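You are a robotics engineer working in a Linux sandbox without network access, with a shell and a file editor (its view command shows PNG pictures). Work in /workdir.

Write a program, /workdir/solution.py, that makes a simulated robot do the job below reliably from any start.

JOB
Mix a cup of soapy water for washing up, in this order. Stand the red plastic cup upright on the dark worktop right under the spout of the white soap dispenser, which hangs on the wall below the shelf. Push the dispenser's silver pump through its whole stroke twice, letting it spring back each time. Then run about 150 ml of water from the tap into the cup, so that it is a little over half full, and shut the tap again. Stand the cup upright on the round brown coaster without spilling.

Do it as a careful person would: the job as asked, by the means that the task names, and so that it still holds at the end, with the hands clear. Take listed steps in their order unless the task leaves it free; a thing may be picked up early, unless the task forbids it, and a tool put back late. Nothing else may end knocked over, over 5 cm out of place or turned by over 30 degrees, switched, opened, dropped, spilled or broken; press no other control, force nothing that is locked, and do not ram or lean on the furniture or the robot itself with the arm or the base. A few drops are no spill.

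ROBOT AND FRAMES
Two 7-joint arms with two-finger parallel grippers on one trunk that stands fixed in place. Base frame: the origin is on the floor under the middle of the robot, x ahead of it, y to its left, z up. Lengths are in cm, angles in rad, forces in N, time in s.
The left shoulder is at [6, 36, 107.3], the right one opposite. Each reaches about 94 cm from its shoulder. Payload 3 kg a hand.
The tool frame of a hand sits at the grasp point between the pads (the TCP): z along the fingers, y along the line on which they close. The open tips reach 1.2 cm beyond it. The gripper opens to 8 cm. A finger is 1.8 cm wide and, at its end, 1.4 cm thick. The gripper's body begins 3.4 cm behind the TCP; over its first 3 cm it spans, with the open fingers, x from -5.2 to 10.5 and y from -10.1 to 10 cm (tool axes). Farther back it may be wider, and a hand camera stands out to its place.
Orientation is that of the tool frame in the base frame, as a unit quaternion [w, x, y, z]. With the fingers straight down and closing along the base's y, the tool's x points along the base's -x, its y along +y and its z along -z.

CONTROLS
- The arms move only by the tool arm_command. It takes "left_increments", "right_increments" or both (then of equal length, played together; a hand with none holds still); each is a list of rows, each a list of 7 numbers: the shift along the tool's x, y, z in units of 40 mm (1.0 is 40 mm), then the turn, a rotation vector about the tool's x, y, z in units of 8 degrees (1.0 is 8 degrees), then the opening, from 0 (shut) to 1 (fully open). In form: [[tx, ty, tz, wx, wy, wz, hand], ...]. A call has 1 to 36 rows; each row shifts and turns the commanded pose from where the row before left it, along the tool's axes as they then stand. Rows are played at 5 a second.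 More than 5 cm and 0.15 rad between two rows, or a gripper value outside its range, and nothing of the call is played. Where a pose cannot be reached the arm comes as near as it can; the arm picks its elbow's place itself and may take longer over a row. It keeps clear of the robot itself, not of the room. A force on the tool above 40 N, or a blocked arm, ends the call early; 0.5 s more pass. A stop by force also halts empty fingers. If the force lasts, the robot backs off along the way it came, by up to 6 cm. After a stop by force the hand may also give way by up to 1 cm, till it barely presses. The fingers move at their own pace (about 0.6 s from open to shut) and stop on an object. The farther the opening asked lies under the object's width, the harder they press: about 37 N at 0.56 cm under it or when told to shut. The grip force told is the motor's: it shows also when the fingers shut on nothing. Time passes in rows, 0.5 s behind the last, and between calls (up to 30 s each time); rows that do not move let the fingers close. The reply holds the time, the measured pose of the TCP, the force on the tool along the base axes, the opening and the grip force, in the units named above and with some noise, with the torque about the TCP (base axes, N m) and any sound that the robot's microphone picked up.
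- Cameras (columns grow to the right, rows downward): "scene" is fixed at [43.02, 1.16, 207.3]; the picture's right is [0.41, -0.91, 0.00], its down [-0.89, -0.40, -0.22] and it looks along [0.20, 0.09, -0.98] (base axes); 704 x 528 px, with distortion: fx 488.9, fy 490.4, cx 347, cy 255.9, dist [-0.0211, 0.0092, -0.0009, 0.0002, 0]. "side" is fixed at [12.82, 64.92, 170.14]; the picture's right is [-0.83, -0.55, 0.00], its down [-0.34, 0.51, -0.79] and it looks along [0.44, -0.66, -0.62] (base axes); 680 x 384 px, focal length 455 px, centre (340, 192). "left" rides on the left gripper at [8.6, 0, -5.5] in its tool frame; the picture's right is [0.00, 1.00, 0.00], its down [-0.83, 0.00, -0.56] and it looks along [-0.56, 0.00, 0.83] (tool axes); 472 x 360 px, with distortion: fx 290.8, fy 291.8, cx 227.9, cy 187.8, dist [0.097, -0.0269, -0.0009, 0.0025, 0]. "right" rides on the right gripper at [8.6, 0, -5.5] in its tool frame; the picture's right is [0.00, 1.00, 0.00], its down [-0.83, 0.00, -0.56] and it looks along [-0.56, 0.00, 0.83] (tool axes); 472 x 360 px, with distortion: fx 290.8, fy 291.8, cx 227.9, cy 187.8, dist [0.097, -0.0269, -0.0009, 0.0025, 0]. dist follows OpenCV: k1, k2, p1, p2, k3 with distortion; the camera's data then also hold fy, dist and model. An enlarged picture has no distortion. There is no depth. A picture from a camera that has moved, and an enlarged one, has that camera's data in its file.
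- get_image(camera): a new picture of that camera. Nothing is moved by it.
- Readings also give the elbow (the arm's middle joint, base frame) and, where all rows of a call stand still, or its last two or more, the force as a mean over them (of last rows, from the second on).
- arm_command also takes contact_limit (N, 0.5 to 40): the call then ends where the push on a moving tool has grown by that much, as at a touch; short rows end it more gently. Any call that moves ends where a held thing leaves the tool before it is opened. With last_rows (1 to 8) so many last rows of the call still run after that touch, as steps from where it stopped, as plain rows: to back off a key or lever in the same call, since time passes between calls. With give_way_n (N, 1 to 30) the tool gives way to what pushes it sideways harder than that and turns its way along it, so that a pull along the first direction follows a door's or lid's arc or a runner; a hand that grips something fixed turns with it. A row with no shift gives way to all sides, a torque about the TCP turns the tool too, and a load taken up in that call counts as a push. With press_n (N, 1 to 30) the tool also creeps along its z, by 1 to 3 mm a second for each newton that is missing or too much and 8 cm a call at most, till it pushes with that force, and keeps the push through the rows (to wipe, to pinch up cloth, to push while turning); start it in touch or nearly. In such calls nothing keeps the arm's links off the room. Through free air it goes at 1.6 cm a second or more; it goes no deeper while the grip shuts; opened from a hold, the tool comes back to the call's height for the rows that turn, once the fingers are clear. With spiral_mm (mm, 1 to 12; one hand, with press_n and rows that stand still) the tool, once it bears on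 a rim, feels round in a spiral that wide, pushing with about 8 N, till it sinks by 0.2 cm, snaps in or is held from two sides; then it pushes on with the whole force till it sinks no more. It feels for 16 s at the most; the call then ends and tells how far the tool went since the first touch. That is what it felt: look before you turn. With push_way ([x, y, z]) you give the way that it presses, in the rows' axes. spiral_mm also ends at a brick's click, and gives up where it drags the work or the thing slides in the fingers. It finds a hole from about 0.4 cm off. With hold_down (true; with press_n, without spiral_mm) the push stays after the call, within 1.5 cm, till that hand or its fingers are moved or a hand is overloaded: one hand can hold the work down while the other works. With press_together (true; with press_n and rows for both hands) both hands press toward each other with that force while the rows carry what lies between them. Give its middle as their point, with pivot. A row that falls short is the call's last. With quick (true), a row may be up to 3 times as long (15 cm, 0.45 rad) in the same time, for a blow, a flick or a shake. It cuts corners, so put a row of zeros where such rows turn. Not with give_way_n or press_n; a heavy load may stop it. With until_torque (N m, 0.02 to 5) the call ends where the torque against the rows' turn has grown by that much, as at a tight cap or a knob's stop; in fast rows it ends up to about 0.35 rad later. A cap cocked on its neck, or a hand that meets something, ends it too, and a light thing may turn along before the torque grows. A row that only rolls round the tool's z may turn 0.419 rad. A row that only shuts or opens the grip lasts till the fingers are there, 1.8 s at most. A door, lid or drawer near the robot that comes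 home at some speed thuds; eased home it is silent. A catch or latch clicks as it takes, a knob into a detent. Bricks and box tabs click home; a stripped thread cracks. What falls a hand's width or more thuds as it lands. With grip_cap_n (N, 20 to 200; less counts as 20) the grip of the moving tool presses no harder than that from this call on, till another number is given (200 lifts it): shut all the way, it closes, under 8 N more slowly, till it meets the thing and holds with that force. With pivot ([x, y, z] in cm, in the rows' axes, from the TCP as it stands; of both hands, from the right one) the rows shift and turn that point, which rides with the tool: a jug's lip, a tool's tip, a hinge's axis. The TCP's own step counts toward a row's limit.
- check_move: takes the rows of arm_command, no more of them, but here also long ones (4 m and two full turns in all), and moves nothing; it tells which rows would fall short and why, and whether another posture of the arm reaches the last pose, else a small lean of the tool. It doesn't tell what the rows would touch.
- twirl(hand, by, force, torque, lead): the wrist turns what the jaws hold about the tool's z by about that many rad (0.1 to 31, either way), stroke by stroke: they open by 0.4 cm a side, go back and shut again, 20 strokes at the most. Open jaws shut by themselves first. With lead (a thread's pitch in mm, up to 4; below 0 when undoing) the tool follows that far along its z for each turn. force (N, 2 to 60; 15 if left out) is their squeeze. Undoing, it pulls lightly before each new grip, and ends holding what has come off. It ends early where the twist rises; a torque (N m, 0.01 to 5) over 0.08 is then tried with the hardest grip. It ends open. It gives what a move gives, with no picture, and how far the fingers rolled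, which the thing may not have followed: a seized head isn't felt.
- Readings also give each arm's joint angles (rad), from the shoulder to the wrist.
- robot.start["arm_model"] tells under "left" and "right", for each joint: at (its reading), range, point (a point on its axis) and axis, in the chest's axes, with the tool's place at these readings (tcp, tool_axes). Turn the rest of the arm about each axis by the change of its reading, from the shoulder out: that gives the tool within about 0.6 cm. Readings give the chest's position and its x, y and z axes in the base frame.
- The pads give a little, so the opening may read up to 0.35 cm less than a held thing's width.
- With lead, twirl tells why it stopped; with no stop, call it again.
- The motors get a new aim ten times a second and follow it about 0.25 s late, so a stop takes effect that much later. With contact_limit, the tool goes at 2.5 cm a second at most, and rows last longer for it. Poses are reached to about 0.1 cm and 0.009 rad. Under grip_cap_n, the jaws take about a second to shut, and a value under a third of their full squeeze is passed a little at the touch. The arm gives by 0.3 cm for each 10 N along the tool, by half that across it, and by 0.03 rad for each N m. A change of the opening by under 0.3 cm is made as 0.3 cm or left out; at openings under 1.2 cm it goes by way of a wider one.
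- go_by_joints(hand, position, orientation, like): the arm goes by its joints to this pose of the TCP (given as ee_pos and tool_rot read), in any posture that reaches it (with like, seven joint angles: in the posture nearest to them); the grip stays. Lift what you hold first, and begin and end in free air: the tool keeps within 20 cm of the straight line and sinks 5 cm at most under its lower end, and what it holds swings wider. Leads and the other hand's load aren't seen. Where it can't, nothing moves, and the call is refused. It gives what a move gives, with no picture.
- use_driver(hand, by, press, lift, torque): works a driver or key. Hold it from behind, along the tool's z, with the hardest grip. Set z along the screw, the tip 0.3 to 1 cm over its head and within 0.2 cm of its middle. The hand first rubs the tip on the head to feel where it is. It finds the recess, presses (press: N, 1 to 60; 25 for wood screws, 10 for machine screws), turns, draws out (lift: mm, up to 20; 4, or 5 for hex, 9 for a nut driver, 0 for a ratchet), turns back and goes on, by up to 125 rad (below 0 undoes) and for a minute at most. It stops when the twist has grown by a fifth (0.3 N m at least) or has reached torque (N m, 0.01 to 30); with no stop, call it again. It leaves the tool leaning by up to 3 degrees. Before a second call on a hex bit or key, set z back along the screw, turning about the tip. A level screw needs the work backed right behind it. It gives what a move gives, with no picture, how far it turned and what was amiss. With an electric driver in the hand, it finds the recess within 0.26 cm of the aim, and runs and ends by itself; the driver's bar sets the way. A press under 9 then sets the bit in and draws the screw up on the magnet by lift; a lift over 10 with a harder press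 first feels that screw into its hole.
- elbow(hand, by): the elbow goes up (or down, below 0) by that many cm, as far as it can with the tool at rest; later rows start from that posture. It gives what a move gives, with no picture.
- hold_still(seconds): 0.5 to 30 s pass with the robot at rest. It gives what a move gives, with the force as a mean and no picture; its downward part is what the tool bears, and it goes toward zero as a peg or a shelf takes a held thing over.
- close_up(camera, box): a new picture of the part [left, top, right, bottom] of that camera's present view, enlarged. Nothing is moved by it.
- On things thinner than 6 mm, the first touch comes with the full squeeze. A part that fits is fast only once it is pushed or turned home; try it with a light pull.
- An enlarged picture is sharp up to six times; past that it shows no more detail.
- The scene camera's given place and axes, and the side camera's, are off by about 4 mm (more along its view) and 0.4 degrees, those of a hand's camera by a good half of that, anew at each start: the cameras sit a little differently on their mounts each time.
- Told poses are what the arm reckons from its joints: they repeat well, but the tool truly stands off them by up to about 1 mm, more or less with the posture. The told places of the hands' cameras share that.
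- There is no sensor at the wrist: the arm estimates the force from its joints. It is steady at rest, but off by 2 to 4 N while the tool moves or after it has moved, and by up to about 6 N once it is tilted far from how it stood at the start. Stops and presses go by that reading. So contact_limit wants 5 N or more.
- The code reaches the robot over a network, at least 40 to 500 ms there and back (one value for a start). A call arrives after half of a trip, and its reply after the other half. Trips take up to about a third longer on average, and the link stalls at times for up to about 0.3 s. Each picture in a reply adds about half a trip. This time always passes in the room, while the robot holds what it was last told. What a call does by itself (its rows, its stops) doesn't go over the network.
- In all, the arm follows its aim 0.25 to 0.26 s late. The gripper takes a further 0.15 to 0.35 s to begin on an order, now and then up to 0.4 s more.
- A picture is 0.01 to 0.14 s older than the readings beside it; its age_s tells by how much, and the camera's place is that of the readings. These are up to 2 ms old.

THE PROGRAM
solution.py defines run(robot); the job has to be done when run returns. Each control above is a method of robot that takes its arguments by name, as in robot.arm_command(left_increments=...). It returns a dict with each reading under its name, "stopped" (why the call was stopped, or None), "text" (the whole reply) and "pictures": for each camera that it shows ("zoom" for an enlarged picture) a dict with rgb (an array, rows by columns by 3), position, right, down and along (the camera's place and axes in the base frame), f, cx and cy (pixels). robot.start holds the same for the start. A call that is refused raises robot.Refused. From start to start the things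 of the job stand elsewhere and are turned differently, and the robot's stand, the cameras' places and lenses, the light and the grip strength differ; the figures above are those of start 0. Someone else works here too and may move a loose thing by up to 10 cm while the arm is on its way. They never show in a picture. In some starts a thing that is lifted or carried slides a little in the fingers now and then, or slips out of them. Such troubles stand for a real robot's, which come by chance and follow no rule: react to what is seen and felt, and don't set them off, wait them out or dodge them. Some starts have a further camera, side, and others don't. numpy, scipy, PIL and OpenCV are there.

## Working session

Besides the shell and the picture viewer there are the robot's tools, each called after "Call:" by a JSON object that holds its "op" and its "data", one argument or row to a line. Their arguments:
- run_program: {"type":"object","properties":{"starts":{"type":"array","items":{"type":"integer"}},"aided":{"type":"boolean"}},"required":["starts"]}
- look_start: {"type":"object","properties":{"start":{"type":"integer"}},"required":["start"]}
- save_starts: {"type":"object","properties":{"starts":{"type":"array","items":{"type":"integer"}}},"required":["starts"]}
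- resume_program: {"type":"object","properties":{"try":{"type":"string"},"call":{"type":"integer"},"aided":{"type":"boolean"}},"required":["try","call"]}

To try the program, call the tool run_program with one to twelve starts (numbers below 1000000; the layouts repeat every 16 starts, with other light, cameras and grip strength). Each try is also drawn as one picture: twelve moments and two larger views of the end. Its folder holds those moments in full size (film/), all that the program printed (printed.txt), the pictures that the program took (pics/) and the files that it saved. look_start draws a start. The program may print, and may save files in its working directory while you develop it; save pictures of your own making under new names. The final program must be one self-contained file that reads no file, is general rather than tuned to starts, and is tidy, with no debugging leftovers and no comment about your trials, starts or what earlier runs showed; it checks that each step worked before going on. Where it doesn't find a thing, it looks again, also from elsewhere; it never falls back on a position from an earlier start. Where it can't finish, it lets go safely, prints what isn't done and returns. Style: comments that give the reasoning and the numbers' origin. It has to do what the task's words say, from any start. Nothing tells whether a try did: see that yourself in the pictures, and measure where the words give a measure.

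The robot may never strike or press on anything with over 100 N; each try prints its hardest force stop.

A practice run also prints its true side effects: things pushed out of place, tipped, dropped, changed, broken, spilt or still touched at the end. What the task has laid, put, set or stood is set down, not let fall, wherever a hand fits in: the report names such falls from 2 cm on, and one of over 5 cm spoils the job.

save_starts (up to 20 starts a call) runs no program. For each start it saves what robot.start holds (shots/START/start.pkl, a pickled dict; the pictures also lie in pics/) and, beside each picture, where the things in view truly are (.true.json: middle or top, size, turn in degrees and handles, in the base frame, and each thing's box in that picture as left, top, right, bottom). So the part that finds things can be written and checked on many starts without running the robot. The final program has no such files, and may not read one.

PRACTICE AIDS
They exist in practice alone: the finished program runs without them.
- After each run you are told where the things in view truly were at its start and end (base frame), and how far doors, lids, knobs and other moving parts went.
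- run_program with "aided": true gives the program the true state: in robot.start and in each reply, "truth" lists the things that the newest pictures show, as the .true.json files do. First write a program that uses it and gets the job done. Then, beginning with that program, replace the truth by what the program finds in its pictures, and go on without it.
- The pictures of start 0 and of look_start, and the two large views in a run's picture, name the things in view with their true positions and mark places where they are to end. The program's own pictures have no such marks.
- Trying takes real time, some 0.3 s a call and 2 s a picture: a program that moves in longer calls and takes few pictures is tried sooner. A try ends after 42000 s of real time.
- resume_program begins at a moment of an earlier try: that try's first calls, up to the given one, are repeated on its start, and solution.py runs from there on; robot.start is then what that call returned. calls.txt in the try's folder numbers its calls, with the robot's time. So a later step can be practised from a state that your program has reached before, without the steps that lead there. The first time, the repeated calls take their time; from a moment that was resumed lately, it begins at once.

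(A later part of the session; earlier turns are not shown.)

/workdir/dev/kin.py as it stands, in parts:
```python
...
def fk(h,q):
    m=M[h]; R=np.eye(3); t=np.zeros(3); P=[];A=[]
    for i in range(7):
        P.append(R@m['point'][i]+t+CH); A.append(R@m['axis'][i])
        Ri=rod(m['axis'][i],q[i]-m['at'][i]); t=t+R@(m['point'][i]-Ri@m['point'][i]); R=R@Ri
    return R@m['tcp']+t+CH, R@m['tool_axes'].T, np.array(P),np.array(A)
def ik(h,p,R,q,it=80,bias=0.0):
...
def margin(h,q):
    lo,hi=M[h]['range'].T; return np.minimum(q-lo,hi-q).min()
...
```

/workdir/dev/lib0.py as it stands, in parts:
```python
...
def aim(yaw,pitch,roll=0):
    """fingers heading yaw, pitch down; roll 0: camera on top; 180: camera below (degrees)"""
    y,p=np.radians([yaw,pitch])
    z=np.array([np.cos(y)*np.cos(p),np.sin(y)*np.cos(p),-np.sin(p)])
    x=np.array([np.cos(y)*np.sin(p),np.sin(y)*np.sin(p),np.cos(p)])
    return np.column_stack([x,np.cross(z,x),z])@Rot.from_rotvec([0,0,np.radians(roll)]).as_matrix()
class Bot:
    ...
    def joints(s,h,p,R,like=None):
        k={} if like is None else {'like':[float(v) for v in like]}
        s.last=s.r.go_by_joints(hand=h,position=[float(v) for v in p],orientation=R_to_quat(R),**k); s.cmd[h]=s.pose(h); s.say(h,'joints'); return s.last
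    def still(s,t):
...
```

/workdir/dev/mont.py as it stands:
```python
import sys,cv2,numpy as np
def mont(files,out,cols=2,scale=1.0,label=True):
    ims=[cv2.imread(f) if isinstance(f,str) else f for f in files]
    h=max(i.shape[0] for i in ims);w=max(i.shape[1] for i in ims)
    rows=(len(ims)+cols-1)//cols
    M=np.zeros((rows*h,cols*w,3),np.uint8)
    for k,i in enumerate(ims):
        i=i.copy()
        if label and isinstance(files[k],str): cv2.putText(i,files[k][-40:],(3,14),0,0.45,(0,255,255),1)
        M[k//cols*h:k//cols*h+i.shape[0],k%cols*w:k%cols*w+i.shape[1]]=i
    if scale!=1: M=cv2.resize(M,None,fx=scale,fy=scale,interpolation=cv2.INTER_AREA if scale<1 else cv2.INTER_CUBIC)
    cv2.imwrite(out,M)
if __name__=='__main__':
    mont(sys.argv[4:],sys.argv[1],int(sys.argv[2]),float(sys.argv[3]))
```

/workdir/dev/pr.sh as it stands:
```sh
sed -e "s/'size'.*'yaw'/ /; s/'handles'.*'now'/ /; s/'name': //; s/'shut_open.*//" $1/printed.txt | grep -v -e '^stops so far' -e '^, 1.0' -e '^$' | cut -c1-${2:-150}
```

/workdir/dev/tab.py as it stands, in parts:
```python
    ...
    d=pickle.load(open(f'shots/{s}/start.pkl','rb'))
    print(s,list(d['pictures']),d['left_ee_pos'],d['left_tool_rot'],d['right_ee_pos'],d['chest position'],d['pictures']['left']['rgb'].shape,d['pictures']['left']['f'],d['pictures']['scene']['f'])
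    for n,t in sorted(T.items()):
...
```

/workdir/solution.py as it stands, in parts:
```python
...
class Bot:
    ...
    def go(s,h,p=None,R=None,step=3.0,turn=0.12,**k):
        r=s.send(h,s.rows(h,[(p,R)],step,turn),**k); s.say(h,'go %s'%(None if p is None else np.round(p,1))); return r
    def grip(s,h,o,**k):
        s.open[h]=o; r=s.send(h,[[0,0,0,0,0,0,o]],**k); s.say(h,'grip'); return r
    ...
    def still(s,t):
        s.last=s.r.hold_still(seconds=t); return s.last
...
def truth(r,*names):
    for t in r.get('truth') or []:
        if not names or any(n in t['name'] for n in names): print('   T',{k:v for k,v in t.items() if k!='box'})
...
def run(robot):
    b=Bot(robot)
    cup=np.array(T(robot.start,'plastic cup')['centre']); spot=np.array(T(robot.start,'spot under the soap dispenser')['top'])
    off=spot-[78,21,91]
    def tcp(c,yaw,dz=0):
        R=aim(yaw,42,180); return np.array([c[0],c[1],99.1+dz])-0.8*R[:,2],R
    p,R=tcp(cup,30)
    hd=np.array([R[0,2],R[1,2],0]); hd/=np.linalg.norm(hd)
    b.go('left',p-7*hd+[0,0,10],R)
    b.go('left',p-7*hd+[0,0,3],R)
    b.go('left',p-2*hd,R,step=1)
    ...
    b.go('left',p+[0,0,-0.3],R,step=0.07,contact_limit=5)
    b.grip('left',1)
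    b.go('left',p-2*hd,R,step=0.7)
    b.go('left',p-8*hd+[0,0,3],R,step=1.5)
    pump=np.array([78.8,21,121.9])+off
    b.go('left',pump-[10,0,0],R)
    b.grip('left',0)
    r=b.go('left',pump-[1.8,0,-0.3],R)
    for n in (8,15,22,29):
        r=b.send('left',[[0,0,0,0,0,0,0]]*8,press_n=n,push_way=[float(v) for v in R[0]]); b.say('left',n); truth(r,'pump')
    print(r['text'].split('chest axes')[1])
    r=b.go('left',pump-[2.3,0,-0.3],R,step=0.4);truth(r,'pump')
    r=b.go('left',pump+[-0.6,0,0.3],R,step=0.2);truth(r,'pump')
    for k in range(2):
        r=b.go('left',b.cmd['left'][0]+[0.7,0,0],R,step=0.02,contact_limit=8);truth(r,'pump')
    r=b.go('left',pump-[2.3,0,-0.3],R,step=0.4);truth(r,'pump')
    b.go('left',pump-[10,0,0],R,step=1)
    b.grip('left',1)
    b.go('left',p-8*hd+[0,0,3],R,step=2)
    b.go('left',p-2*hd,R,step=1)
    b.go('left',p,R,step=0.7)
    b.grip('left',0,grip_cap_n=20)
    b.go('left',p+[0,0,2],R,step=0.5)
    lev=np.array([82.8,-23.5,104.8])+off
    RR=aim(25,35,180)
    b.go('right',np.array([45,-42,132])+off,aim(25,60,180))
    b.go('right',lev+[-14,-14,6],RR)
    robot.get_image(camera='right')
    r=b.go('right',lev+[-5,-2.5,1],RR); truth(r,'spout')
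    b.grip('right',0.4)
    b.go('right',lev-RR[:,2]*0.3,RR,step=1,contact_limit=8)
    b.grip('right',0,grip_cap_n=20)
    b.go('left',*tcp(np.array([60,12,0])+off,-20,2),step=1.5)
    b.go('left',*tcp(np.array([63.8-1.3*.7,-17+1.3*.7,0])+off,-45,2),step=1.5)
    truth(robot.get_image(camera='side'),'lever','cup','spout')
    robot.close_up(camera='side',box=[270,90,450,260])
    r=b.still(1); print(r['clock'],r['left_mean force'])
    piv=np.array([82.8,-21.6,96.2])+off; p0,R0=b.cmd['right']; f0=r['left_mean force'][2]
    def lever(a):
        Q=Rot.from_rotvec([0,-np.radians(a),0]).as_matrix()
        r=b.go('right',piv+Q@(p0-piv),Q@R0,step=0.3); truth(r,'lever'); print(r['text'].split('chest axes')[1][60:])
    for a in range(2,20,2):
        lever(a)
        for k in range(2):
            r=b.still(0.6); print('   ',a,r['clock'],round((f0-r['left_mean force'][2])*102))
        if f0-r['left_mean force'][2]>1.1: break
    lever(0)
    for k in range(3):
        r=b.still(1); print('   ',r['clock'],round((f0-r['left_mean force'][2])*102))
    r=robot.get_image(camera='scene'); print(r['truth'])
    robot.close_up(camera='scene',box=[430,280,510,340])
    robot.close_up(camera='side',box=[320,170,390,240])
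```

View /workdir/dev/m1.jpg

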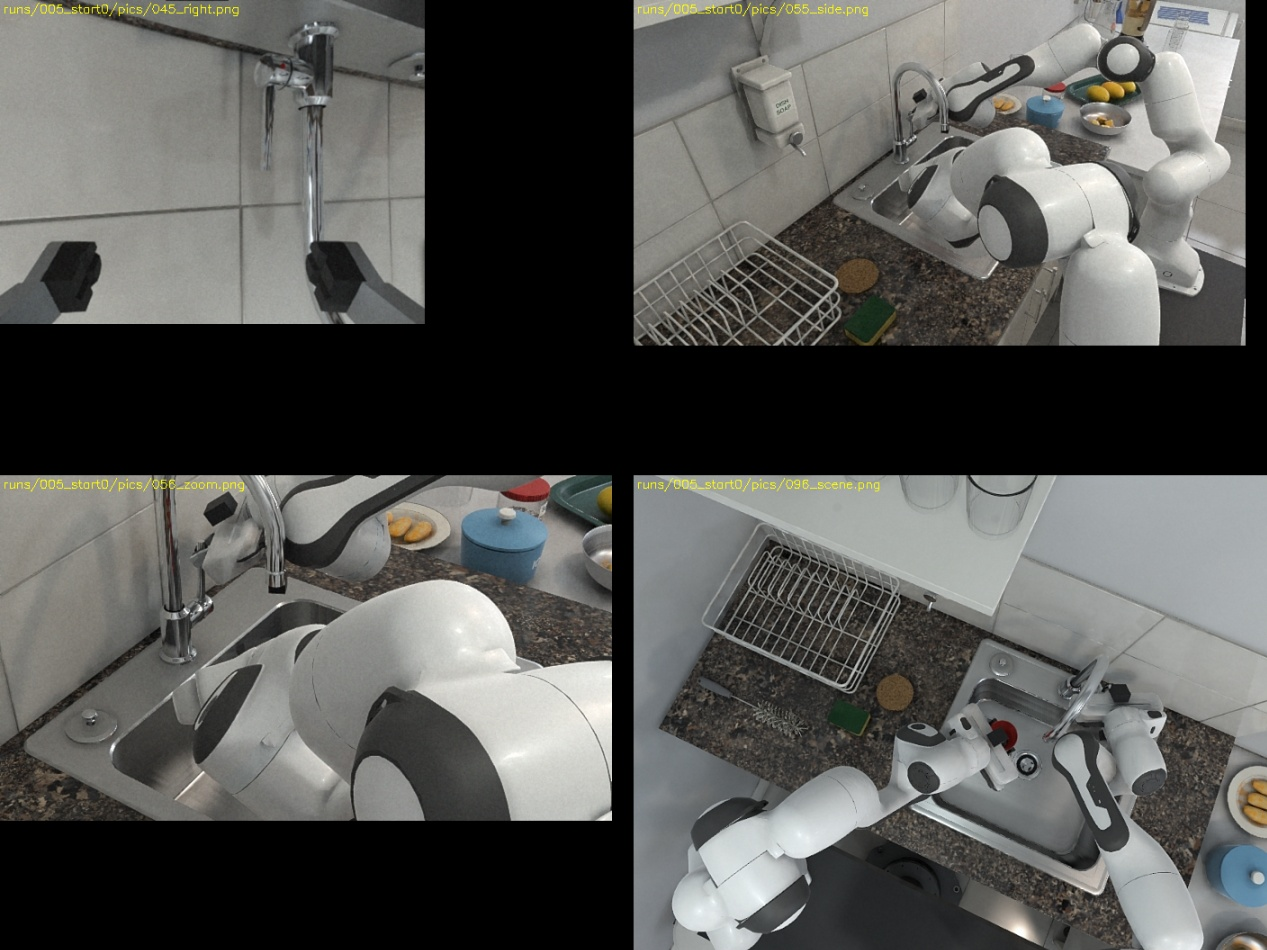

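```bash
cd /workdir; cat > dev/cam.py <<'E'
import numpy as np, cv2, json, pickle, glob
def load(f):
    d=json.load(open(f.replace('.png','.json'))); d={k:(np.array(v,float) if isinstance(v,list) else v) for k,v in d.items()}
    d['rgb']=cv2.imread(f)[:,:,::-1].copy(); return d
def start(s): return pickle.load(open(f'/workdir/shots/{s}/start.pkl','rb'))
def true(s):
    T={}
    for f in glob.glob(f'/workdir/shots/{s}/pics/*.true.json'):
        for t in json.load(open(f))['things']: T[t['name']]=t
    return T
def K(p): return np.array([[p['f'],0,p['cx']],[0,p.get('fy',p['f']),p['cy']],[0,0,1.]])
def Rm(p): return np.array([p['right'],p['down'],p['along']],float)
def proj(p,P):
    P=np.asarray(P,float); c=(P.reshape(-1,3)-p['position'])@Rm(p).T
    return cv2.projectPoints(c,np.zeros(3),np.zeros(3),K(p),np.array(p.get('dist',np.zeros(5)),float))[0].reshape(P.shape[:-1]+(2,))
def ray(p,uv):
    n=cv2.undistortPoints(np.array(uv,float).reshape(-1,1,2),K(p),np.array(p.get('dist',np.zeros(5)),float)).reshape(-1,2)
    d=np.c_[n,np.ones(len(n))]@Rm(p); return d/np.linalg.norm(d,axis=1)[:,None]
def tri(obs):
    A=np.zeros((3,3));b=np.zeros(3)
    for p,uv in obs:
        d=ray(p,uv)[0]; M=np.eye(3)-np.outer(d,d); A+=M; b+=M@p['position']
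    return np.linalg.solve(A,b)
def hit(p,uv,ax,val):
    d=ray(p,uv); return p['position']+d*((val-p['position'][ax])/d[:,ax])[:,None]
def top(p,z,x=(100,15),y=(70,-60),s=10):
    X,Y=np.meshgrid(np.arange(x[0],x[1],-1/s),np.arange(y[0],y[1],-1/s),indexing='ij')
    uv=proj(p,np.dstack([X,Y,X*0+z])).astype(np.float32)
    return cv2.remap(p['rgb'],uv[...,0],uv[...,1],cv2.INTER_LINEAR)
E
python3 - <<'E'
import sys; sys.path.insert(0,'dev')
from cam import *
ims=[]
for s in range(16):
    o=np.array(true(s)['spot under the soap dispenser']['top'])-[78,21,91]
    for c in ('scene','left','right'):
        im=top(start(s)['pictures'][c],91.2,(95+o[0],20+o[0]),(60+o[1],-55+o[1]),8).astype(np.float32)[:600,:920]
        im[im.sum(2)==0]=np.nan; ims.append(im.astype(np.float16))
ims=np.array(ims)
M=np.concatenate([np.nan_to_num(np.nanmedian(ims[:,i:i+50].astype(np.float32),0)) for i in range(0,600,50)]).astype(np.uint8)[:,:,::-1]
M=cv2.resize(M,None,fx=1.5,fy=1.5)
for x in range(90,20,-10): cv2.line(M,(0,(95-x)*12),(2000,(95-x)*12),(0,255,255),1); cv2.putText(M,str(x),(0,(95-x)*12),0,.5,(0,255,255))
for y in range(50,-55,-10): cv2.line(M,((60-y)*12,0),((60-y)*12,2000),(0,255,255),1); cv2.putText(M,str(y),((60-y)*12,12),0,.5,(0,0,255))
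cv2.imwrite('dev/m1.jpg',M)
a=load('runs/003_start0/pics/005_right.png'); b=load('runs/004_start0/pics/024_right.png'); c=load('runs/004_start0/pics/037_left.png'); d=load('runs/002_start0/pics/014_left.png')
print('rack back top corner',tri([(a,(43,194)),(c,(361,84)),(d,(318,98))]))
E
```

```text
rack back top corner [ 87.71874529  34.69306923 103.26482818]
```

View /workdir/dev/m1.jpg

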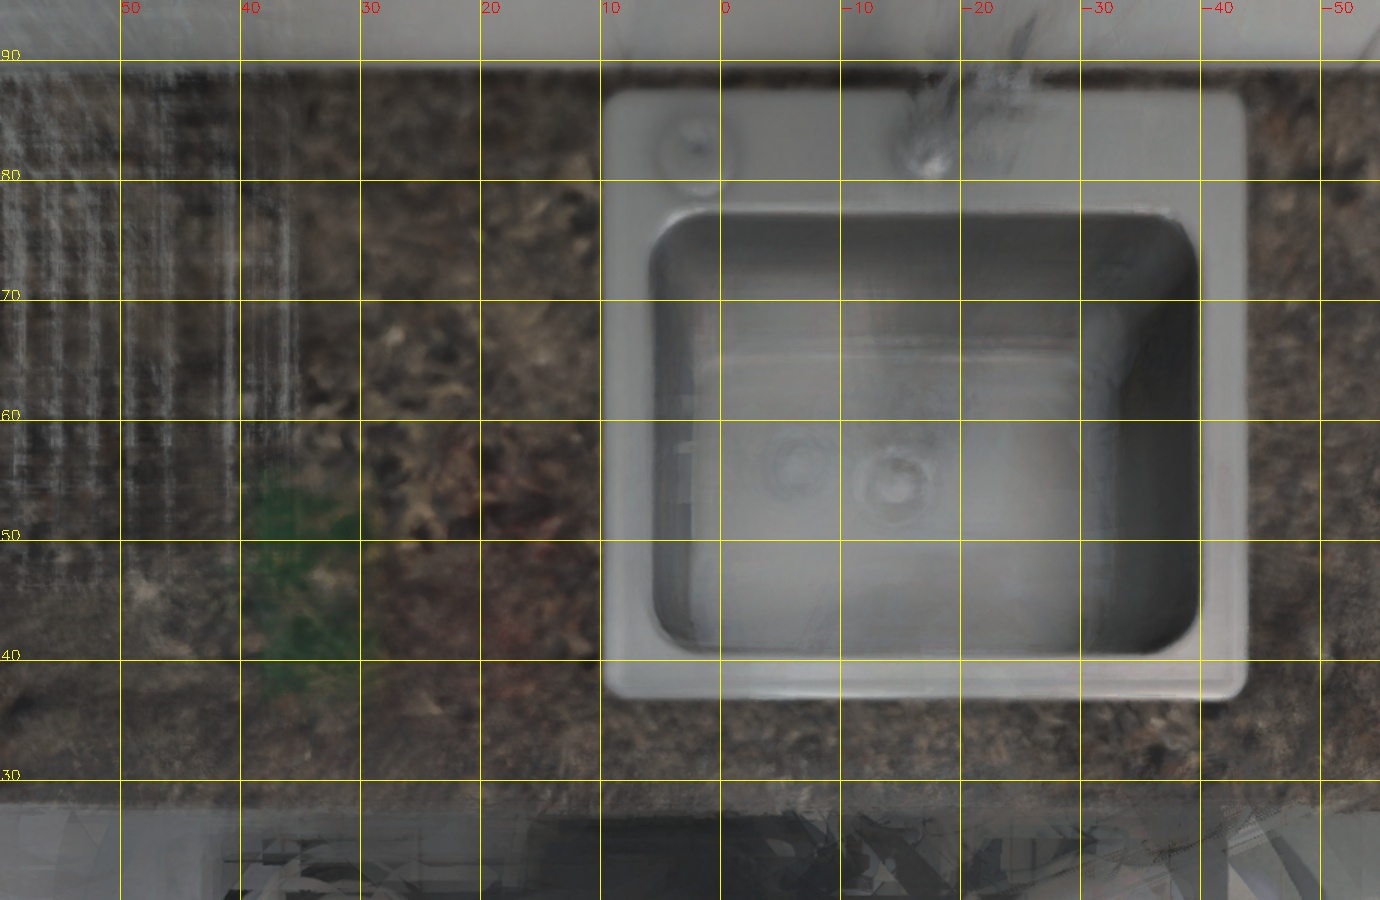

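```bash
cd /workdir; cat > dev/coll.py <<'E'
from kin import *
def spheres(h,q):
    p,R,P,A=fk(h,q); S=[]
    w=P[4]; fz=A[4]*(1 if h=='right' else -1); side=A[5]
    if fz@(w-P[3])<0: fz=-fz
    for t in (0,.33,.66,1): S.append((*(P[0]*(1-t)+t*P[3]),7))
    for t in (-6,6): S.append((*(P[3]+t*A[3]),6))
    for a,b,r in [(3,0,5.5),(8.2,0,5),(0,-30,6),(0,-22,5.8),(5.2,-18,4.5),(9,-10,3.5)]: S.append((*(w+a*side+b*fz),r))
    S.append((*w,5))
    for t,r in [(12,4.4),(16,4.5),(20.7,5),(24.2,5.2)]: S.append((*(p-t*R[:,2]),r))
    S.append((*(p+R@[0,7,-12.3]),2.4));S.append((*(p+R@[0,-7,-12.3]),2.4))
    for y in (-7.8,-4,0,4,7.8):
        S.append((*(p+R@[0,y,-5.5]),2.5)); S.append((*(p+R@[0,y*.95,-8.5]),3.0))
    S.append((*(p+R@[9,0,-6.3]),1.6)); S.append((*(p+R@[-3.5,0,-7.3]),2.2))
    return np.array(S)
tube=np.array([(82.8,-17,z) for z in np.arange(92,121,1.5)]+[(73.3+9.5*np.cos(t),-17,121+9.5*np.sin(t)) for t in np.linspace(0,np.pi,20)]+[(63.8,-17,z) for z in np.arange(100,121,1.5)])
def clear(S,off):
    d=(np.linalg.norm(S[:,None,:3]-(tube[25:]+off),axis=2)-S[:,3:]-1.3).min()
    d2=(np.linalg.norm(S[:,None,:3]-(tube[:25]+off),axis=2)-S[:,3:]-1.3).min()
    return round(d,1),round(d2,1),round((89.2+off[0]-S[:,0]-S[:,3]).min(),1),round((S[4:,2]-S[4:,3]-91.3).min(),1)
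def apart(A,B): return round((np.linalg.norm(A[:,None,:3]-B[:,:3],axis=2)-A[:,3:]-B[:,3]).min(),1)
if __name__=='__main__':
    Sr=spheres('right',[0.719, 0.583, -0.634, 1.662, 1.665, 0.407, -1.538]); print(clear(Sr,np.zeros(3)),Sr[6:8].round(), apart(Sr,spheres('left',[-0.22, 0.955, 1.166, 1.693, -1.581, 0.52, 0.873])))
    for yaw,pit,like in [(15,25,[-0.1,.7,0,1.4,-1.5,-.35,1.3]),(20,25,[-0.8,.8,1.2,1.4,-2.2,-.1,1.3]),(25,25,[-0.8,.8,1.2,1.4,-2.2,-.1,1.3]),(25,35,[-0.8,.9,1.2,1.4,-1.2,.1,0.5]),(30,30,[-0.8,.9,1.2,1.4,-1.0,.1,0.3]),(35,30,[-0.8,1.0,1.2,1.4,-.3,.1,-0.3]),(40,25,[0.2,.6,-.2,1.6,1.5,.6,-1.5])]:
        print(yaw,pit)
        for off in [(-5,5,0),(-5,-5,0),(0,0,0),(5,5,0),(5,-10,0)]:
            off=np.array(off); R=aim(yaw,pit,180)
            q,ok=ik('right',np.array([82.8,-23.5,104.8])+off-.3*R[:,2],R,like)
            Rl=aim(-55,42,180); ql,okl=ik('left',np.array([63,-16,101.1])+off-.8*Rl[:,2],Rl,[0.7,.6,0,1.6,0,.3,0])
            S=spheres('right',q); print('  ',off[:2],ok,okl,q.round(1),'m%.2f'%margin('right',q),*clear(S,off),'apart',apart(S,spheres('left',ql)))
E
cd dev; python3 coll.py; python3 - <<'E'
from cam import *
from mont import mont
ims=[]
for s in range(16):
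    o=np.array(true(s)['spot under the soap dispenser']['top'])-[78,21,91]
    im=top(start(s)['pictures']['left'],103.3,(92+o[0],25+o[0]),(60+o[1],5+o[1]),4.5)[:,:,::-1].copy(); cv2.line(im,(114,0),(114,400),(0,255,255)); ims.append(im)
mont(ims,'m1.jpg',8)
E
```

```text
(np.float64(-1.5), np.float64(3.9), np.float64(4.9), np.float64(8.3)) [[ 65. -22. 119.   6.]
 [ 68. -21. 123.   5.]] 4.8
15 25
   [-5  5] True True [ 0.6  0.5 -0.5  2.  -0.4 -0.5  0.6] m0.04 3.0 3.3 7.0 6.5 apart 4.6
   [-5 -5] False True [ 0.2  0.5 -0.3  2.  -0.6 -0.6  0.6] m0.00 3.1 3.2 7.0 6.4 apart 4.3
   [0 0] True True [ 0.3  0.6 -0.4  1.8 -0.7 -0.5  0.7] m0.08 3.0 3.3 7.0 6.5 apart 5.9
   [5 5] True True [ 0.3  0.8 -0.3  1.5 -0.9 -0.3  1. ] m0.23 3.0 3.3 7.0 6.5 apart 6.7
   [  5 -10] True True [-0.2  0.8  0.1  1.4 -1.3 -0.4  1.1] m0.20 3.0 3.3 7.0 6.5 apart 6.7
20 25
   [-5  5] True True [-0.9  1.   1.3  1.8 -2.3  0.3  1.5] m0.53 3.3 3.9 6.2 6.5 apart 7.2
   [-5 -5] True True [-1.   0.9  1.2  1.8 -2.3  0.1  1.4] m0.53 3.3 3.9 6.2 6.5 apart 7.2
   [0 0] True True [-0.8  1.   1.1  1.6 -2.2  0.2  1.3] m0.68 3.3 3.9 6.2 6.5 apart 7.2
   [5 5] True True [-0.5  1.   0.9  1.3 -1.9  0.1  1.2] m0.70 3.3 3.9 6.2 6.5 apart 7.2
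   [  5 -10] True True [-0.3  0.9  0.1  1.1 -1.8 -0.4  1.5] m0.14 3.3 3.9 6.2 6.5 apart 7.2
25 25
   [-5  5] True True [-0.9  1.   1.2  1.7 -2.3  0.2  1.4] m0.56 3.9 4.4 5.4 6.5 apart 7.9
   [-5 -5] True True [-1.   0.9  1.1  1.7 -2.3 -0.   1.4] m0.57 3.9 4.4 5.4 6.5 apart 7.9
   [0 0] True True [-0.7  0.9  1.   1.5 -2.1 -0.   1.3] m0.56 3.9 4.4 5.4 6.5 apart 7.9
   [5 5] True True [-0.4  0.9  0.7  1.3 -1.5 -0.1  0.9] m0.48 3.9 4.4 5.4 6.5 apart 7.9
   [  5 -10] True True [-0.2  1.   0.1  0.9 -2.  -0.6  1.7] m0.01 3.9 4.4 5.4 6.5 apart 7.9
25 35
   [-5  5] True True [-0.6  0.7  0.8  1.8 -1.5  0.   1. ] m0.58 4.4 3.9 4.9 8.3 apart 8.6
   [-5 -5] True True [-1.   0.8  1.1  1.9 -1.4  0.   0.6] m0.61 4.4 3.9 4.9 8.3 apart 8.6
   [0 0] True True [-0.8  0.9  1.   1.7 -1.3  0.1  0.6] m0.71 4.4 3.9 4.9 8.3 apart 8.6
   [5 5] True True [-0.6  1.   1.   1.4 -1.3  0.2  0.5] m0.71 4.4 3.9 4.9 8.3 apart 7.6
   [  5 -10] True True [-0.9  1.1  1.2  1.5 -1.2  0.3  0.1] m0.59 4.2 3.9 4.9 8.3 apart 4.2
30 30
   [-5  5] True True [-0.3  0.6  0.4  1.9 -1.1 -0.3  0.6] m0.26 4.8 4.7 4.4 7.4 apart 8.8
   [-5 -5] True True [-0.9  0.8  1.   1.9 -1.2 -0.1  0.3] m0.45 4.8 4.7 4.4 7.4 apart 8.2
   [0 0] True True [-0.7  0.9  0.9  1.7 -1.2 -0.   0.3] m0.54 4.8 4.7 4.3 7.4 apart 8.3
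   [5 5] True True [-0.5  1.   0.9  1.4 -1.1  0.1  0.3] m0.66 4.8 4.7 4.3 7.4 apart 7.5
   [  5 -10] True True [-0.9  1.2  1.2  1.5 -1.1  0.2 -0.1] m0.53 4.3 4.7 4.3 7.4 apart 4.1
35 30
   [-5  5] True True [-0.7  0.7  0.9  2.  -0.4 -0.2 -0.3] m0.38 4.6 5.1 3.5 7.4 apart 5.2
   [-5 -5] True True [-1.   0.8  1.2  2.  -0.5 -0.1 -0.5] m0.49 3.6 5.1 3.5 7.4 apart 5.1
   [0 0] True True [-0.7  0.9  1.   1.8 -0.5 -0.  -0.4] m0.53 3.9 5.1 3.5 7.4 apart 5.1
   [5 5] True True [-0.5  0.9  0.9  1.5 -0.4  0.  -0.4] m0.60 4.1 5.1 3.5 7.4 apart 5.1
   [  5 -10] True True [-0.9  1.1  1.2  1.6 -0.5  0.2 -0.6] m0.64 2.6 5.1 3.5 7.4 apart 5.5
40 25
   [-5  5] True True [ 0.3  0.4 -0.1  1.8  1.9  0.5 -2.1] m0.98 5.5 5.7 2.9 6.5 apart 9.7
   [-5 -5] True True [ 0.2  0.3 -0.1  1.9  1.8  0.6 -2.1] m1.09 5.4 5.7 2.9 6.5 apart 9.7
   [0 0] True True [ 0.2  0.5 -0.1  1.7  1.7  0.6 -2. ] m1.12 5.2 5.7 2.9 6.5 apart 9.7
   [5 5] True True [ 0.3  0.7 -0.1  1.4  1.6  0.5 -1.8] m1.06 4.7 5.7 2.9 6.5 apart 9.7
   [  5 -10] True True [ 0.1  0.6 -0.2  1.5  1.6  0.7 -1.9] m1.09 4.8 5.7 2.9 6.5 apart 9.7
```

View /workdir/dev/m1.jpg

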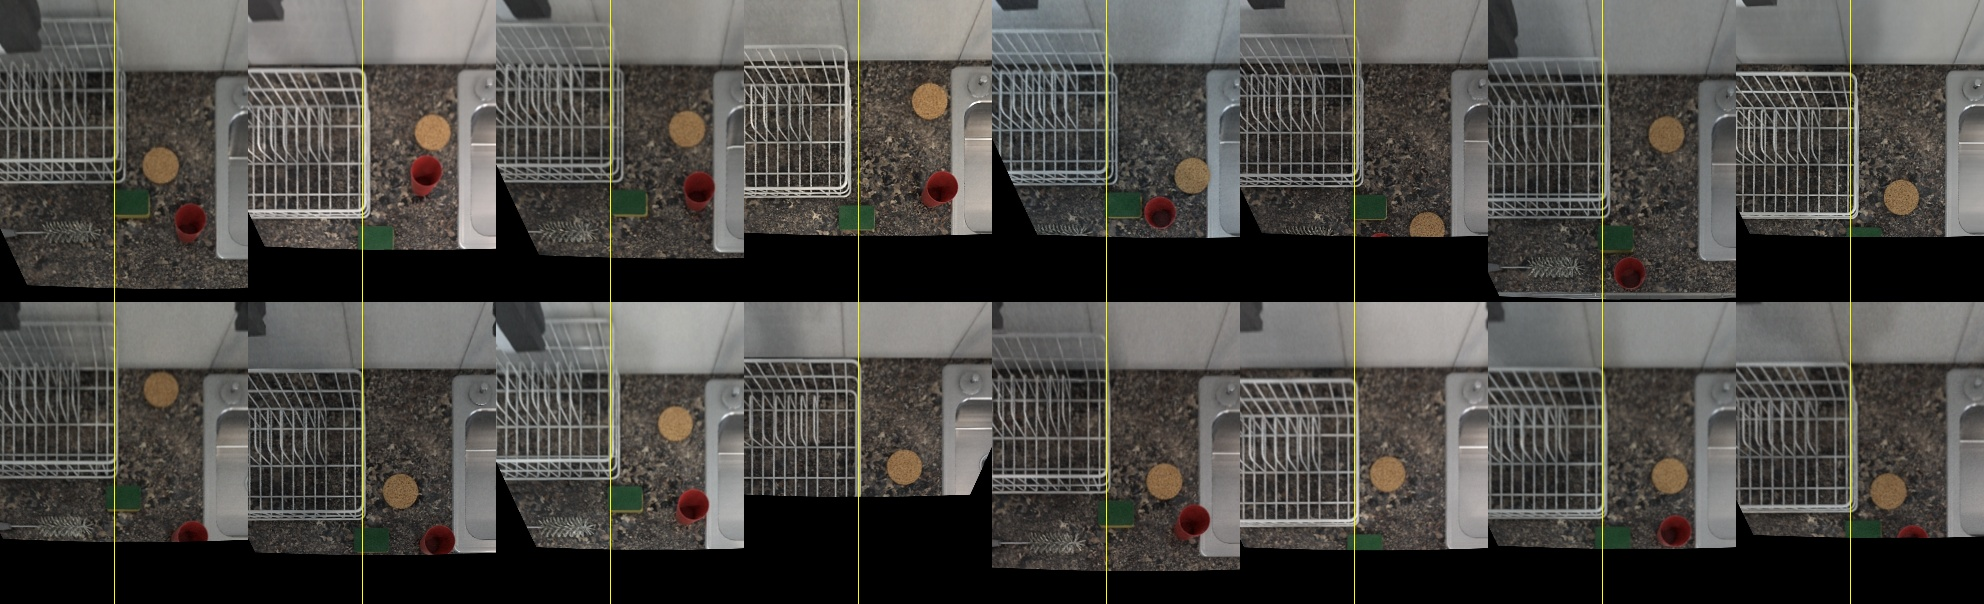

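```bash
cd /workdir; python3 - <<'E'
s=open('solution.py').read()
a=s.index("    for n in (8,15,22,29):"); b=s.index("    b.go('left',pump-[10,0,0],R,step=1)")
s=s[:a]+'''    for n in range(2):
        r=b.go('left',pump+[-0.8,0,0.3],R,step=0.1);truth(r,'pump')
        for k in range(20):
            r=b.go('left',b.cmd['left'][0]+[0.1,0,0],R,step=0.017)
            if r['left_ft_force'][0]<-29 or r['stopped']: break
        truth(r,'pump')
        r=b.go('left',pump-[2.3,0,-0.3],R,step=0.4);truth(r,'pump')
'''+s[b:]
s=s.replace("RR=aim(25,35,180)","RR=aim(40,22,180)").replace("lev+[-5,-2.5,1]","lev-RR[:,2]*5").replace("lev+[-14,-14,6]","lev+[-13,-14,6]")
s=s.replace("63.8-1.3*.7,-17+1.3*.7,0])+off,-45,2)","63.8-1.3*.57,-17+1.3*.82,0])+off,-55,2)")
s=s.replace("; print(r['text'].split('chest axes')[1][60:])","; print(r['text'].split('chest axes')[1].split(']]')[1])")
s=s.replace("""        for k in range(2):
            r=b.still(0.6); print('   ',a,r['clock'],round((f0-r['left_mean force'][2])*102))
        if f0-r['left_mean force'][2]>1.1: break
""","""        v=[]
        for k in range(3):
            r=b.still(0.6); v.append((r['clock'],round((f0-r['left_mean force'][2])*102)))
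        print('   ',a,v)
        if v[-1][1]-v[0][1]>25: break
    robot.close_up(camera='scene',box=[430,280,510,340]); robot.get_image(camera='left')
    r=b.still(0.6); print((r['clock'],round((f0-r['left_mean force'][2])*102)))
""")
s=s.replace("""    r=robot.get_image(camera='scene'); print(r['truth'])
""","""    for k in range(8):
        r=b.go('right',b.cmd['right'][0]+[0.1,0,0],None,step=0.02); truth(r,'lever')
        if r['right_ft_force'][0]<-22: break
    b.grip('right',0.4)
    r=b.go('right',lev-RR[:,2]*5,RR,step=1); truth(r,'lever')
    b.go('right',lev+[-13,-14,6],RR)
    print(r['right_joint angles'],r['left_joint angles'])
""")
open('solution.py','w').write(s)
E
```

```text
(no output)
```

Call:
{"op": "run_program", "data": {
  "starts": [0],
  "aided": true
}}

```text
start 0: the program ran to its end; ended at 216 s after 109 calls; force stops 0; side effects: beaker is still touched; picture: runs/006_start0/film.png
truly, at the start (base frame, cm): plastic cup middle [44.4, 17.7, 96.0], turned 91.0 degrees; spot under the soap dispenser top [78.0, 21.0, 91.0], turned -90.0 degrees; dish soap pump middle [79.4, 21.0, 121.9], slid to -0.0 (shut 0.0, open 1.1); coaster middle [62.9, 25.2, 91.3], turned 157.0 degrees; tap spout middle [75.0, -17.0, 118.2], turned to 0.0 degrees (shut 0.0, open 60.0)
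truly, at the end (base frame, cm): plastic cup middle [62.7, -15.6, 97.8], turned 7.0 degrees; spot under the soap dispenser top [78.0, 21.0, 91.0], turned -90.0 degrees; dish soap pump middle [79.4, 21.0, 121.9], slid to -0.0 (shut 0.0, open 1.1); coaster middle [62.9, 25.2, 91.3], turned 157.0 degrees; tap spout middle [75.0, -17.0, 118.2], turned to -0.0 degrees (shut 0.0, open 60.0); tap lever middle [82.8, -23.0, 98.2], turned to 0.1 degrees (shut 0.0, open 40.0); plug middle [82.2, 2.0, 92.6], turned -90.0 degrees; ice tub lid middle [57.0, -75.0, 94.3], turned -90.0 degrees
truly, parts that move: dish soap pump slides from 0 (shut) to 11 (open) mm: -0 at the start, -0 to 11 on the way, -0 at the end; tap spout turns from 0 (shut) to 60 (open) degrees: 0 at the start, 0 to 0 on the way, -0 at the end; tap lever turns from 0 (shut) to 40 (open) degrees: 0 at the start, 0 to 7.6 on the way, 0.1 at the end
1.0, 0.0], 'pivot': [82.8, -21.6, 96.2], 'now': 1.4, 'shut_open': [0.0, 40.0]}
right go [ 82.9 -23.7 104.9] t 198.6 pos [82.5, -23.62, 104.86] F [-12.0, -1.9, -0.8] gap 1.2 18.5
   T {'name': 'tap lever', 'centre': [82.8, -23.0, 98.2], 'handles': [[82.7, -23.5, 104.7]], 'moves': 'turns', 'axis': [0.0, -1.0, 0.0], 'pivot': [82.8, -21.6, 96.2], 'now': 0.6, 'shut_open': [0.0, 40.0]}
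right go [ 83.  -23.7 104.9] t 200.7 pos [82.53, -23.62, 104.86] F [-12.5, -1.5, -0.9] gap 1.2 18.7
   T {'name': 'tap lever', 'centre': [82.8, -23.0, 98.2], 'handles': [[82.7, -23.5, 104.7]], 'moves': 'turns', 'axis': [0.0, -1.0, 0.0], 'pivot': [82.8, -21.6, 96.2], 'now': 0.4, 'shut_open': [0.0, 40.0]}
right go [ 83.1 -23.7 104.9] t 202.5 pos [82.58, -23.6, 104.85] F [-14.1, -2.3, -1.1] gap 1.22 19.4
   T {'name': 'tap lever', 'centre': [82.8, -23.0, 98.2], 'handles': [[82.8, -23.5, 104.7]], 'moves': 'turns', 'axis': [0.0, -1.0, 0.0], 'pivot': [82.8, -21.6, 96.2], 'now': -0.0, 'shut_open': [0.0, 40.0]}
right go [ 83.2 -23.7 104.9] t 204.4 pos [82.58, -23.6, 104.85] F [-16.3, -2.6, -3.1] gap 1.22 18.9
   T {'name': 'tap lever', 'centre': [82.8, -23.0, 98.2], 'handles': [[82.8, -23.5, 104.7]], 'moves': 'turns', 'axis': [0.0, -1.0, 0.0], 'pivot': [82.8, -21.6, 96.2], 'now': -0.0, 'shut_open': [0.0, 40.0]}
right go [ 83.3 -23.7 104.9] t 206.2 pos [82.58, -23.6, 104.85] F [-19.5, -3.6, -3.3] gap 1.22 19.1
   T {'name': 'tap lever', 'centre': [82.8, -23.0, 98.2], 'handles': [[82.8, -23.5, 104.7]], 'moves': 'turns', 'axis': [0.0, -1.0, 0.0], 'pivot': [82.8, -21.6, 96.2], 'now': -0.0, 'shut_open': [0.0, 40.0]}
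right go [ 83.4 -23.7 104.9] t 208.1 pos [82.6, -23.58, 104.86] F [-22.7, -3.1, -3.2] gap 1.22 19.4
   T {'name': 'tap lever', 'centre': [82.8, -23.0, 98.2], 'handles': [[82.8, -23.5, 104.7]], 'moves': 'turns', 'axis': [0.0, -1.0, 0.0], 'pivot': [82.8, -21.6, 96.2], 'now': -0.0, 'shut_open': [0.0, 40.0]}
right grip t 210.5 pos [82.6, -23.57, 104.86] F [-1.6, -0.9, -1.0] gap 3.17 0.1
right go [ 79.2 -26.5 106.7] t 212.5 pos [79.04, -26.37, 106.82] F [-0.2, -0.6, -0.6] gap 3.17 0.0
   T {'name': 'tap lever', 'centre': [82.8, -23.0, 98.2], 'handles': [[82.8, -23.5, 104.7]], 'moves': 'turns', 'axis': [0.0, -1.0, 0.0], 'pivot': [82.8, -21.6, 96.2], 'now': 0.1, 'shut_open': [0.0, 40.0]}
right go [ 69.8 -37.5 110.8] t 214.7 pos [69.57, -37.4, 110.97] F [-0.4, -0.3, -1.7] gap 3.17 0.0
[2.14, -0.974, -1.806, 1.984, 0.178, -0.101, -1.21] [-2.278, -0.752, 2.695, 1.255, -2.053, -0.574, 2.089]
```

```bash
cd /workdir; sh dev/pr.sh runs/006_start0 | sed -n '17,33p;59,90p' | sed 's/gap.*//'; P=runs/006_start0/pics; python3 dev/mont.py dev/m1.jpg 3 0.8 $(ls $P/*.png | grep -v -e 000_ -e side)
```

```text
left go [ 78.   21.  122.2] t 38.1 pos [77.69, 20.99, 122.27] F [-9.2, -1.2, -0.1] 
   T {'dish soap pump', 'centre': [79.8, 21.0, 121.9],  : 0.43, 
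left go [ 78.1  21.  122.2] t 40.2 pos [77.76, 21.0, 122.26] F [-9.7, -1.0, -0.4] 
left go [ 78.2  21.  122.2] t 42.2 pos [77.83, 21.0, 122.29] F [-11.1, -0.4, -0.7] 
left go [ 78.3  21.  122.2] t 44.3 pos [77.86, 21.0, 122.29] F [-11.1, -0.5, -0.9] 
left go [ 78.4  21.  122.2] t 46.3 pos [77.92, 21.01, 122.27] F [-12.2, -0.5, -1.2] 
left go [ 78.5  21.  122.2] t 48.4 pos [78.08, 20.99, 122.28] F [-14.4, 0.3, -1.8] 
left go [ 78.6  21.  122.2] t 50.4 pos [78.07, 20.99, 122.28] F [-14.5, 0.1, -1.9] 
left go [ 78.7  21.  122.2] t 52.5 pos [78.13, 21.0, 122.28] F [-15.5, 0.6, -1.5] 
left go [ 78.8  21.  122.2] t 54.5 pos [78.22, 20.99, 122.28] F [-16.5, 0.8, -1.5] 
left go [ 78.9  21.  122.2] t 56.6 pos [78.26, 20.99, 122.28] F [-16.9, 1.1, -1.6] 
left go [ 79.   21.  122.2] t 58.7 pos [78.34, 21.01, 122.29] F [-17.9, 0.8, -1.3] 
left go [ 79.1  21.  122.2] t 60.8 pos [78.38, 21.01, 122.29] F [-19.2, 1.0, -1.4] 
left go [ 79.2  21.  122.2] t 62.8 pos [78.38, 21.01, 122.29] F [-20.7, 1.3, -1.6] 
left go [ 79.3  21.  122.2] t 64.8 pos [78.39, 21.01, 122.29] F [-25.7, 3.0, -2.0] 
left go [ 79.4  21.  122.2] t 67.0 pos [78.39, 21.01, 122.29] F [-29.0, 3.1, -2.3] 
left go [ 79.5  21.  122.2] t 69.0 pos [78.39, 21.01, 122.29] F [-29.0, 3.0, -2.4] 
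   T {'dish soap pump', 'centre': [80.5, 21.0, 121.9],  : 1.1, 
left go [ 76.5  21.  122.2] t 119.4 pos [75.87, 21.04, 122.4] F [0.2, -0.5, -0.6] 
   T {'dish soap pump', 'centre': [79.4, 21.0, 121.9],  : -0.0, 
left go [ 68.8  21.  121.9] t 121.8 pos [68.21, 21.0, 122.08] F [-0.3, -0.3, -0.6] 
left grip t 123.5 pos [68.22, 21.0, 122.09] F [-0.4, -0.1, -0.6] 
left go [ 69.4  21.  102.6] t 126.4 pos [68.73, 21.05, 102.82] F [0.3, -0.8, 0.2] 
left go [75.4 21.  99.6] t 128.7 pos [74.74, 21.04, 99.87] F [-1.0, -1.3, 1.6] 
left go [77.4 21.  99.6] t 130.2 pos [76.83, 21.03, 99.95] F [0.0, -1.1, 0.3] 
left grip t 131.9 pos [76.82, 21.03, 99.96] F [-0.2, -1.0, 0.4] 
left go [ 77.4  21.  101.6] t 133.5 pos [76.81, 21.02, 101.87] F [1.2, -1.4, -1.0] 
right go [ 45. -42. 132.] t 136.8 pos [45.05, -41.94, 131.94] F [-1.1, 1.5, 0.7] 
right go [ 69.8 -37.5 110.8] t 140.1 pos [69.84, -37.41, 110.72] F [-2.1, -0.7, -0.7] 
right go [ 79.2 -26.5 106.7] t 142.7 pos [79.29, -26.47, 106.57] F [-0.3, 0.1, -0.6] 
   T {'tap spout', 'centre': [75.0, -17.0, 118.2],  : 0.0, 
right grip t 144.3 pos [79.26, -26.4, 106.63] F [0.2, 0.0, -0.1] 
right go [ 82.6 -23.7 104.9] t 147.1 pos [82.55, -23.66, 104.85] F [-1.2, -0.1, -1.4] 
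right grip t 149.3 pos [82.54, -23.64, 104.86] F [-0.8, -0.2, -1.4] 
left go [ 59.4  12.2 101.6] t 152.9 pos [58.83, 12.25, 101.87] F [0.5, -0.8, 0.0] 
left go [ 62.7 -15.4 101.6] t 157.8 pos [61.94, -14.6, 101.85] F [0.5, 0.3, 0.1] 
   T {'plastic cup', 'centre': [62.7, -15.6, 97.9],  : 7.0, 'tilt': 0, 'foot_top_z': [92.8, 102.9]}
   T {'tap lever', 'centre': [82.8, -23.0, 98.2],  : 0.1, 
   T {'tap spout', 'centre': [75.0, -17.0, 118.2],  : 0.0, 
160.7 [0.59, 0.46, 0.43]
right go [ 82.3 -23.7 104.9] t 161.9 pos [82.32, -23.64, 104.87] F [2.2, 0.1, -1.1] 
   T {'tap lever', 'centre': [82.7, -23.0, 98.2],  : 1.5, 
    2 [(163.3, 2), (164.8, 2), (166.3, 5)]
right go [ 82.  -23.7 104.9] t 167.5 pos [82.04, -23.66, 104.85] F [1.4, -0.4, 0.0] 
   T {'tap lever', 'centre': [82.7, -23.0, 98.2],  : 3.2, 
    4 [(169.0, 64), (170.4, 68), (171.9, 74)]
right go [ 81.7 -23.7 104.8] t 173.1 pos [81.72, -23.63, 104.81] F [2.8, -0.4, -0.8] 
   T {'tap lever', 'centre': [82.6, -23.0, 98.2],  : 5.5, 
    6 [(174.5, 74), (175.9, 85), (177.4, 95)]
```

View /workdir/dev/m1.jpg

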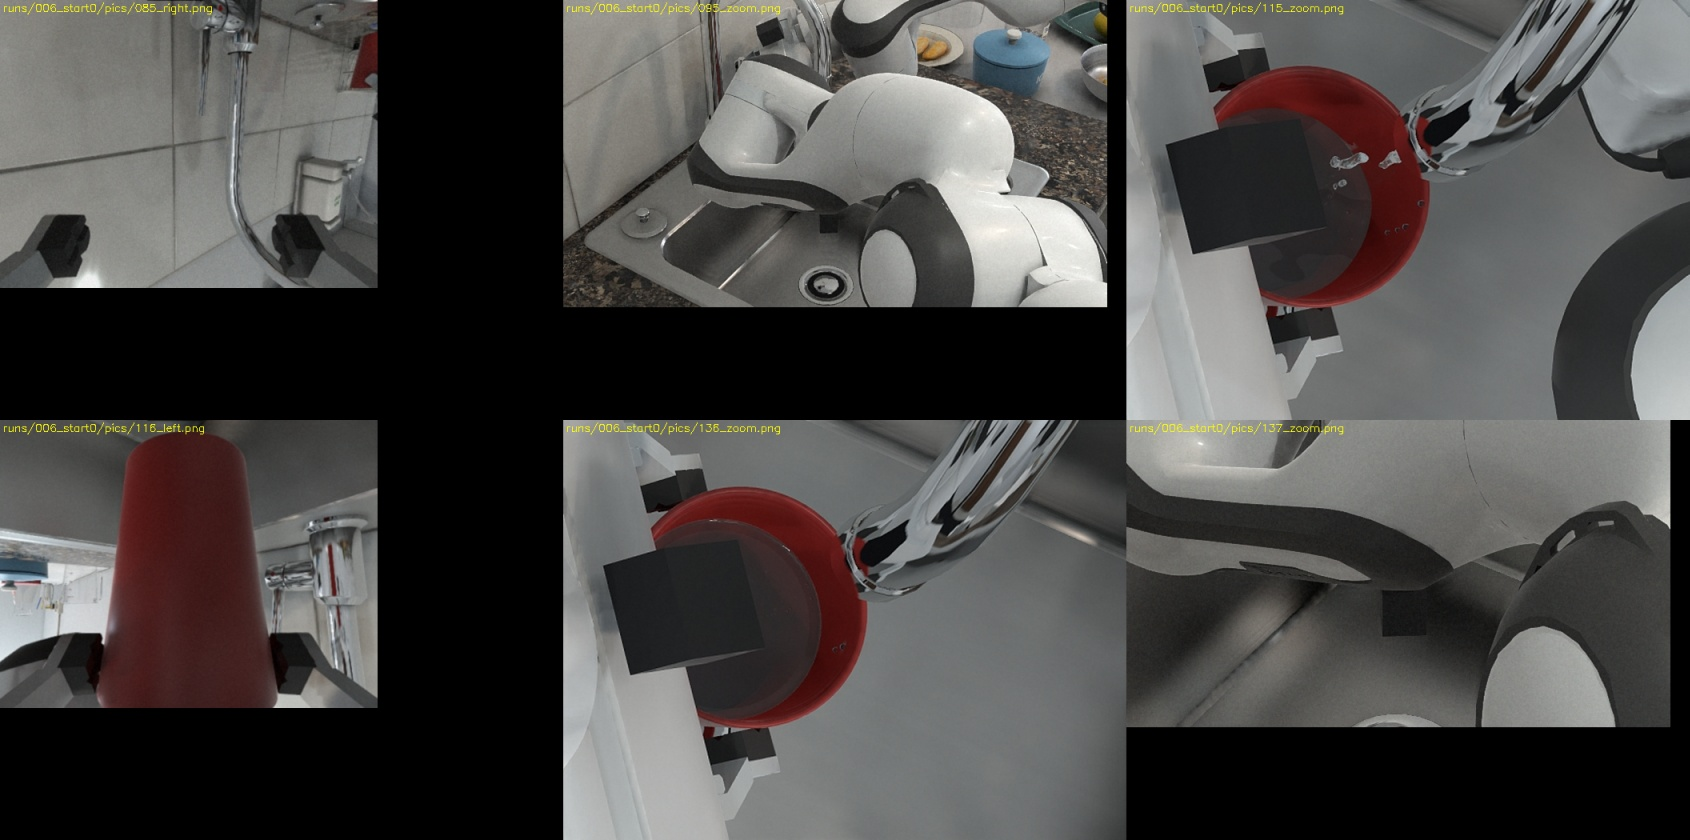

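```bash
cd /workdir; sh dev/pr.sh runs/006_start0 | sed -n '34,37p;91,104p' | sed 's/gap.*//'
```

```text
left go [ 79.6  21.  122.2] t 71.0 pos [78.39, 21.0, 122.29] F [-34.2, 4.7, -2.6] 
   T {'dish soap pump', 'centre': [80.5, 21.0, 121.9],  : 1.1, 
left go [ 76.5  21.  122.2] t 73.5 pos [76.23, 21.05, 122.27] F [-0.7, -1.0, 0.2] 
   T {'dish soap pump', 'centre': [79.4, 21.0, 121.9],  : -0.0, 
right go [ 81.4 -23.7 104.8] t 178.6 pos [81.44, -23.64, 104.77] F [2.9, -1.2, -0.5] 
   T {'tap lever', 'centre': [82.5, -23.0, 98.2],  : 7.4, 
    8 [(180.1, 119), (181.5, 134), (183.0, 149)]
(185.4, 173)
right go [ 82.6 -23.7 104.9] t 187.3 pos [82.27, -23.6, 104.86] F [-11.1, -3.4, -0.7] 
   T {'tap lever', 'centre': [82.7, -23.0, 98.2],  : 1.9, 
    189.2 199
    191.0 199
    192.9 203
right go [ 82.7 -23.7 104.9] t 194.8 pos [82.32, -23.6, 104.86] F [-9.7, -2.8, -0.4] 
   T {'tap lever', 'centre': [82.7, -23.0, 98.2],  : 1.6, 
right go [ 82.8 -23.7 104.9] t 196.7 pos [82.35, -23.6, 104.86] F [-12.2, -2.2, -0.7] 
   T {'tap lever', 'centre': [82.7, -23.0, 98.2],  : 1.4, 
right go [ 82.9 -23.7 104.9] t 198.6 pos [82.5, -23.62, 104.86] F [-12.0, -1.9, -0.8] 
```

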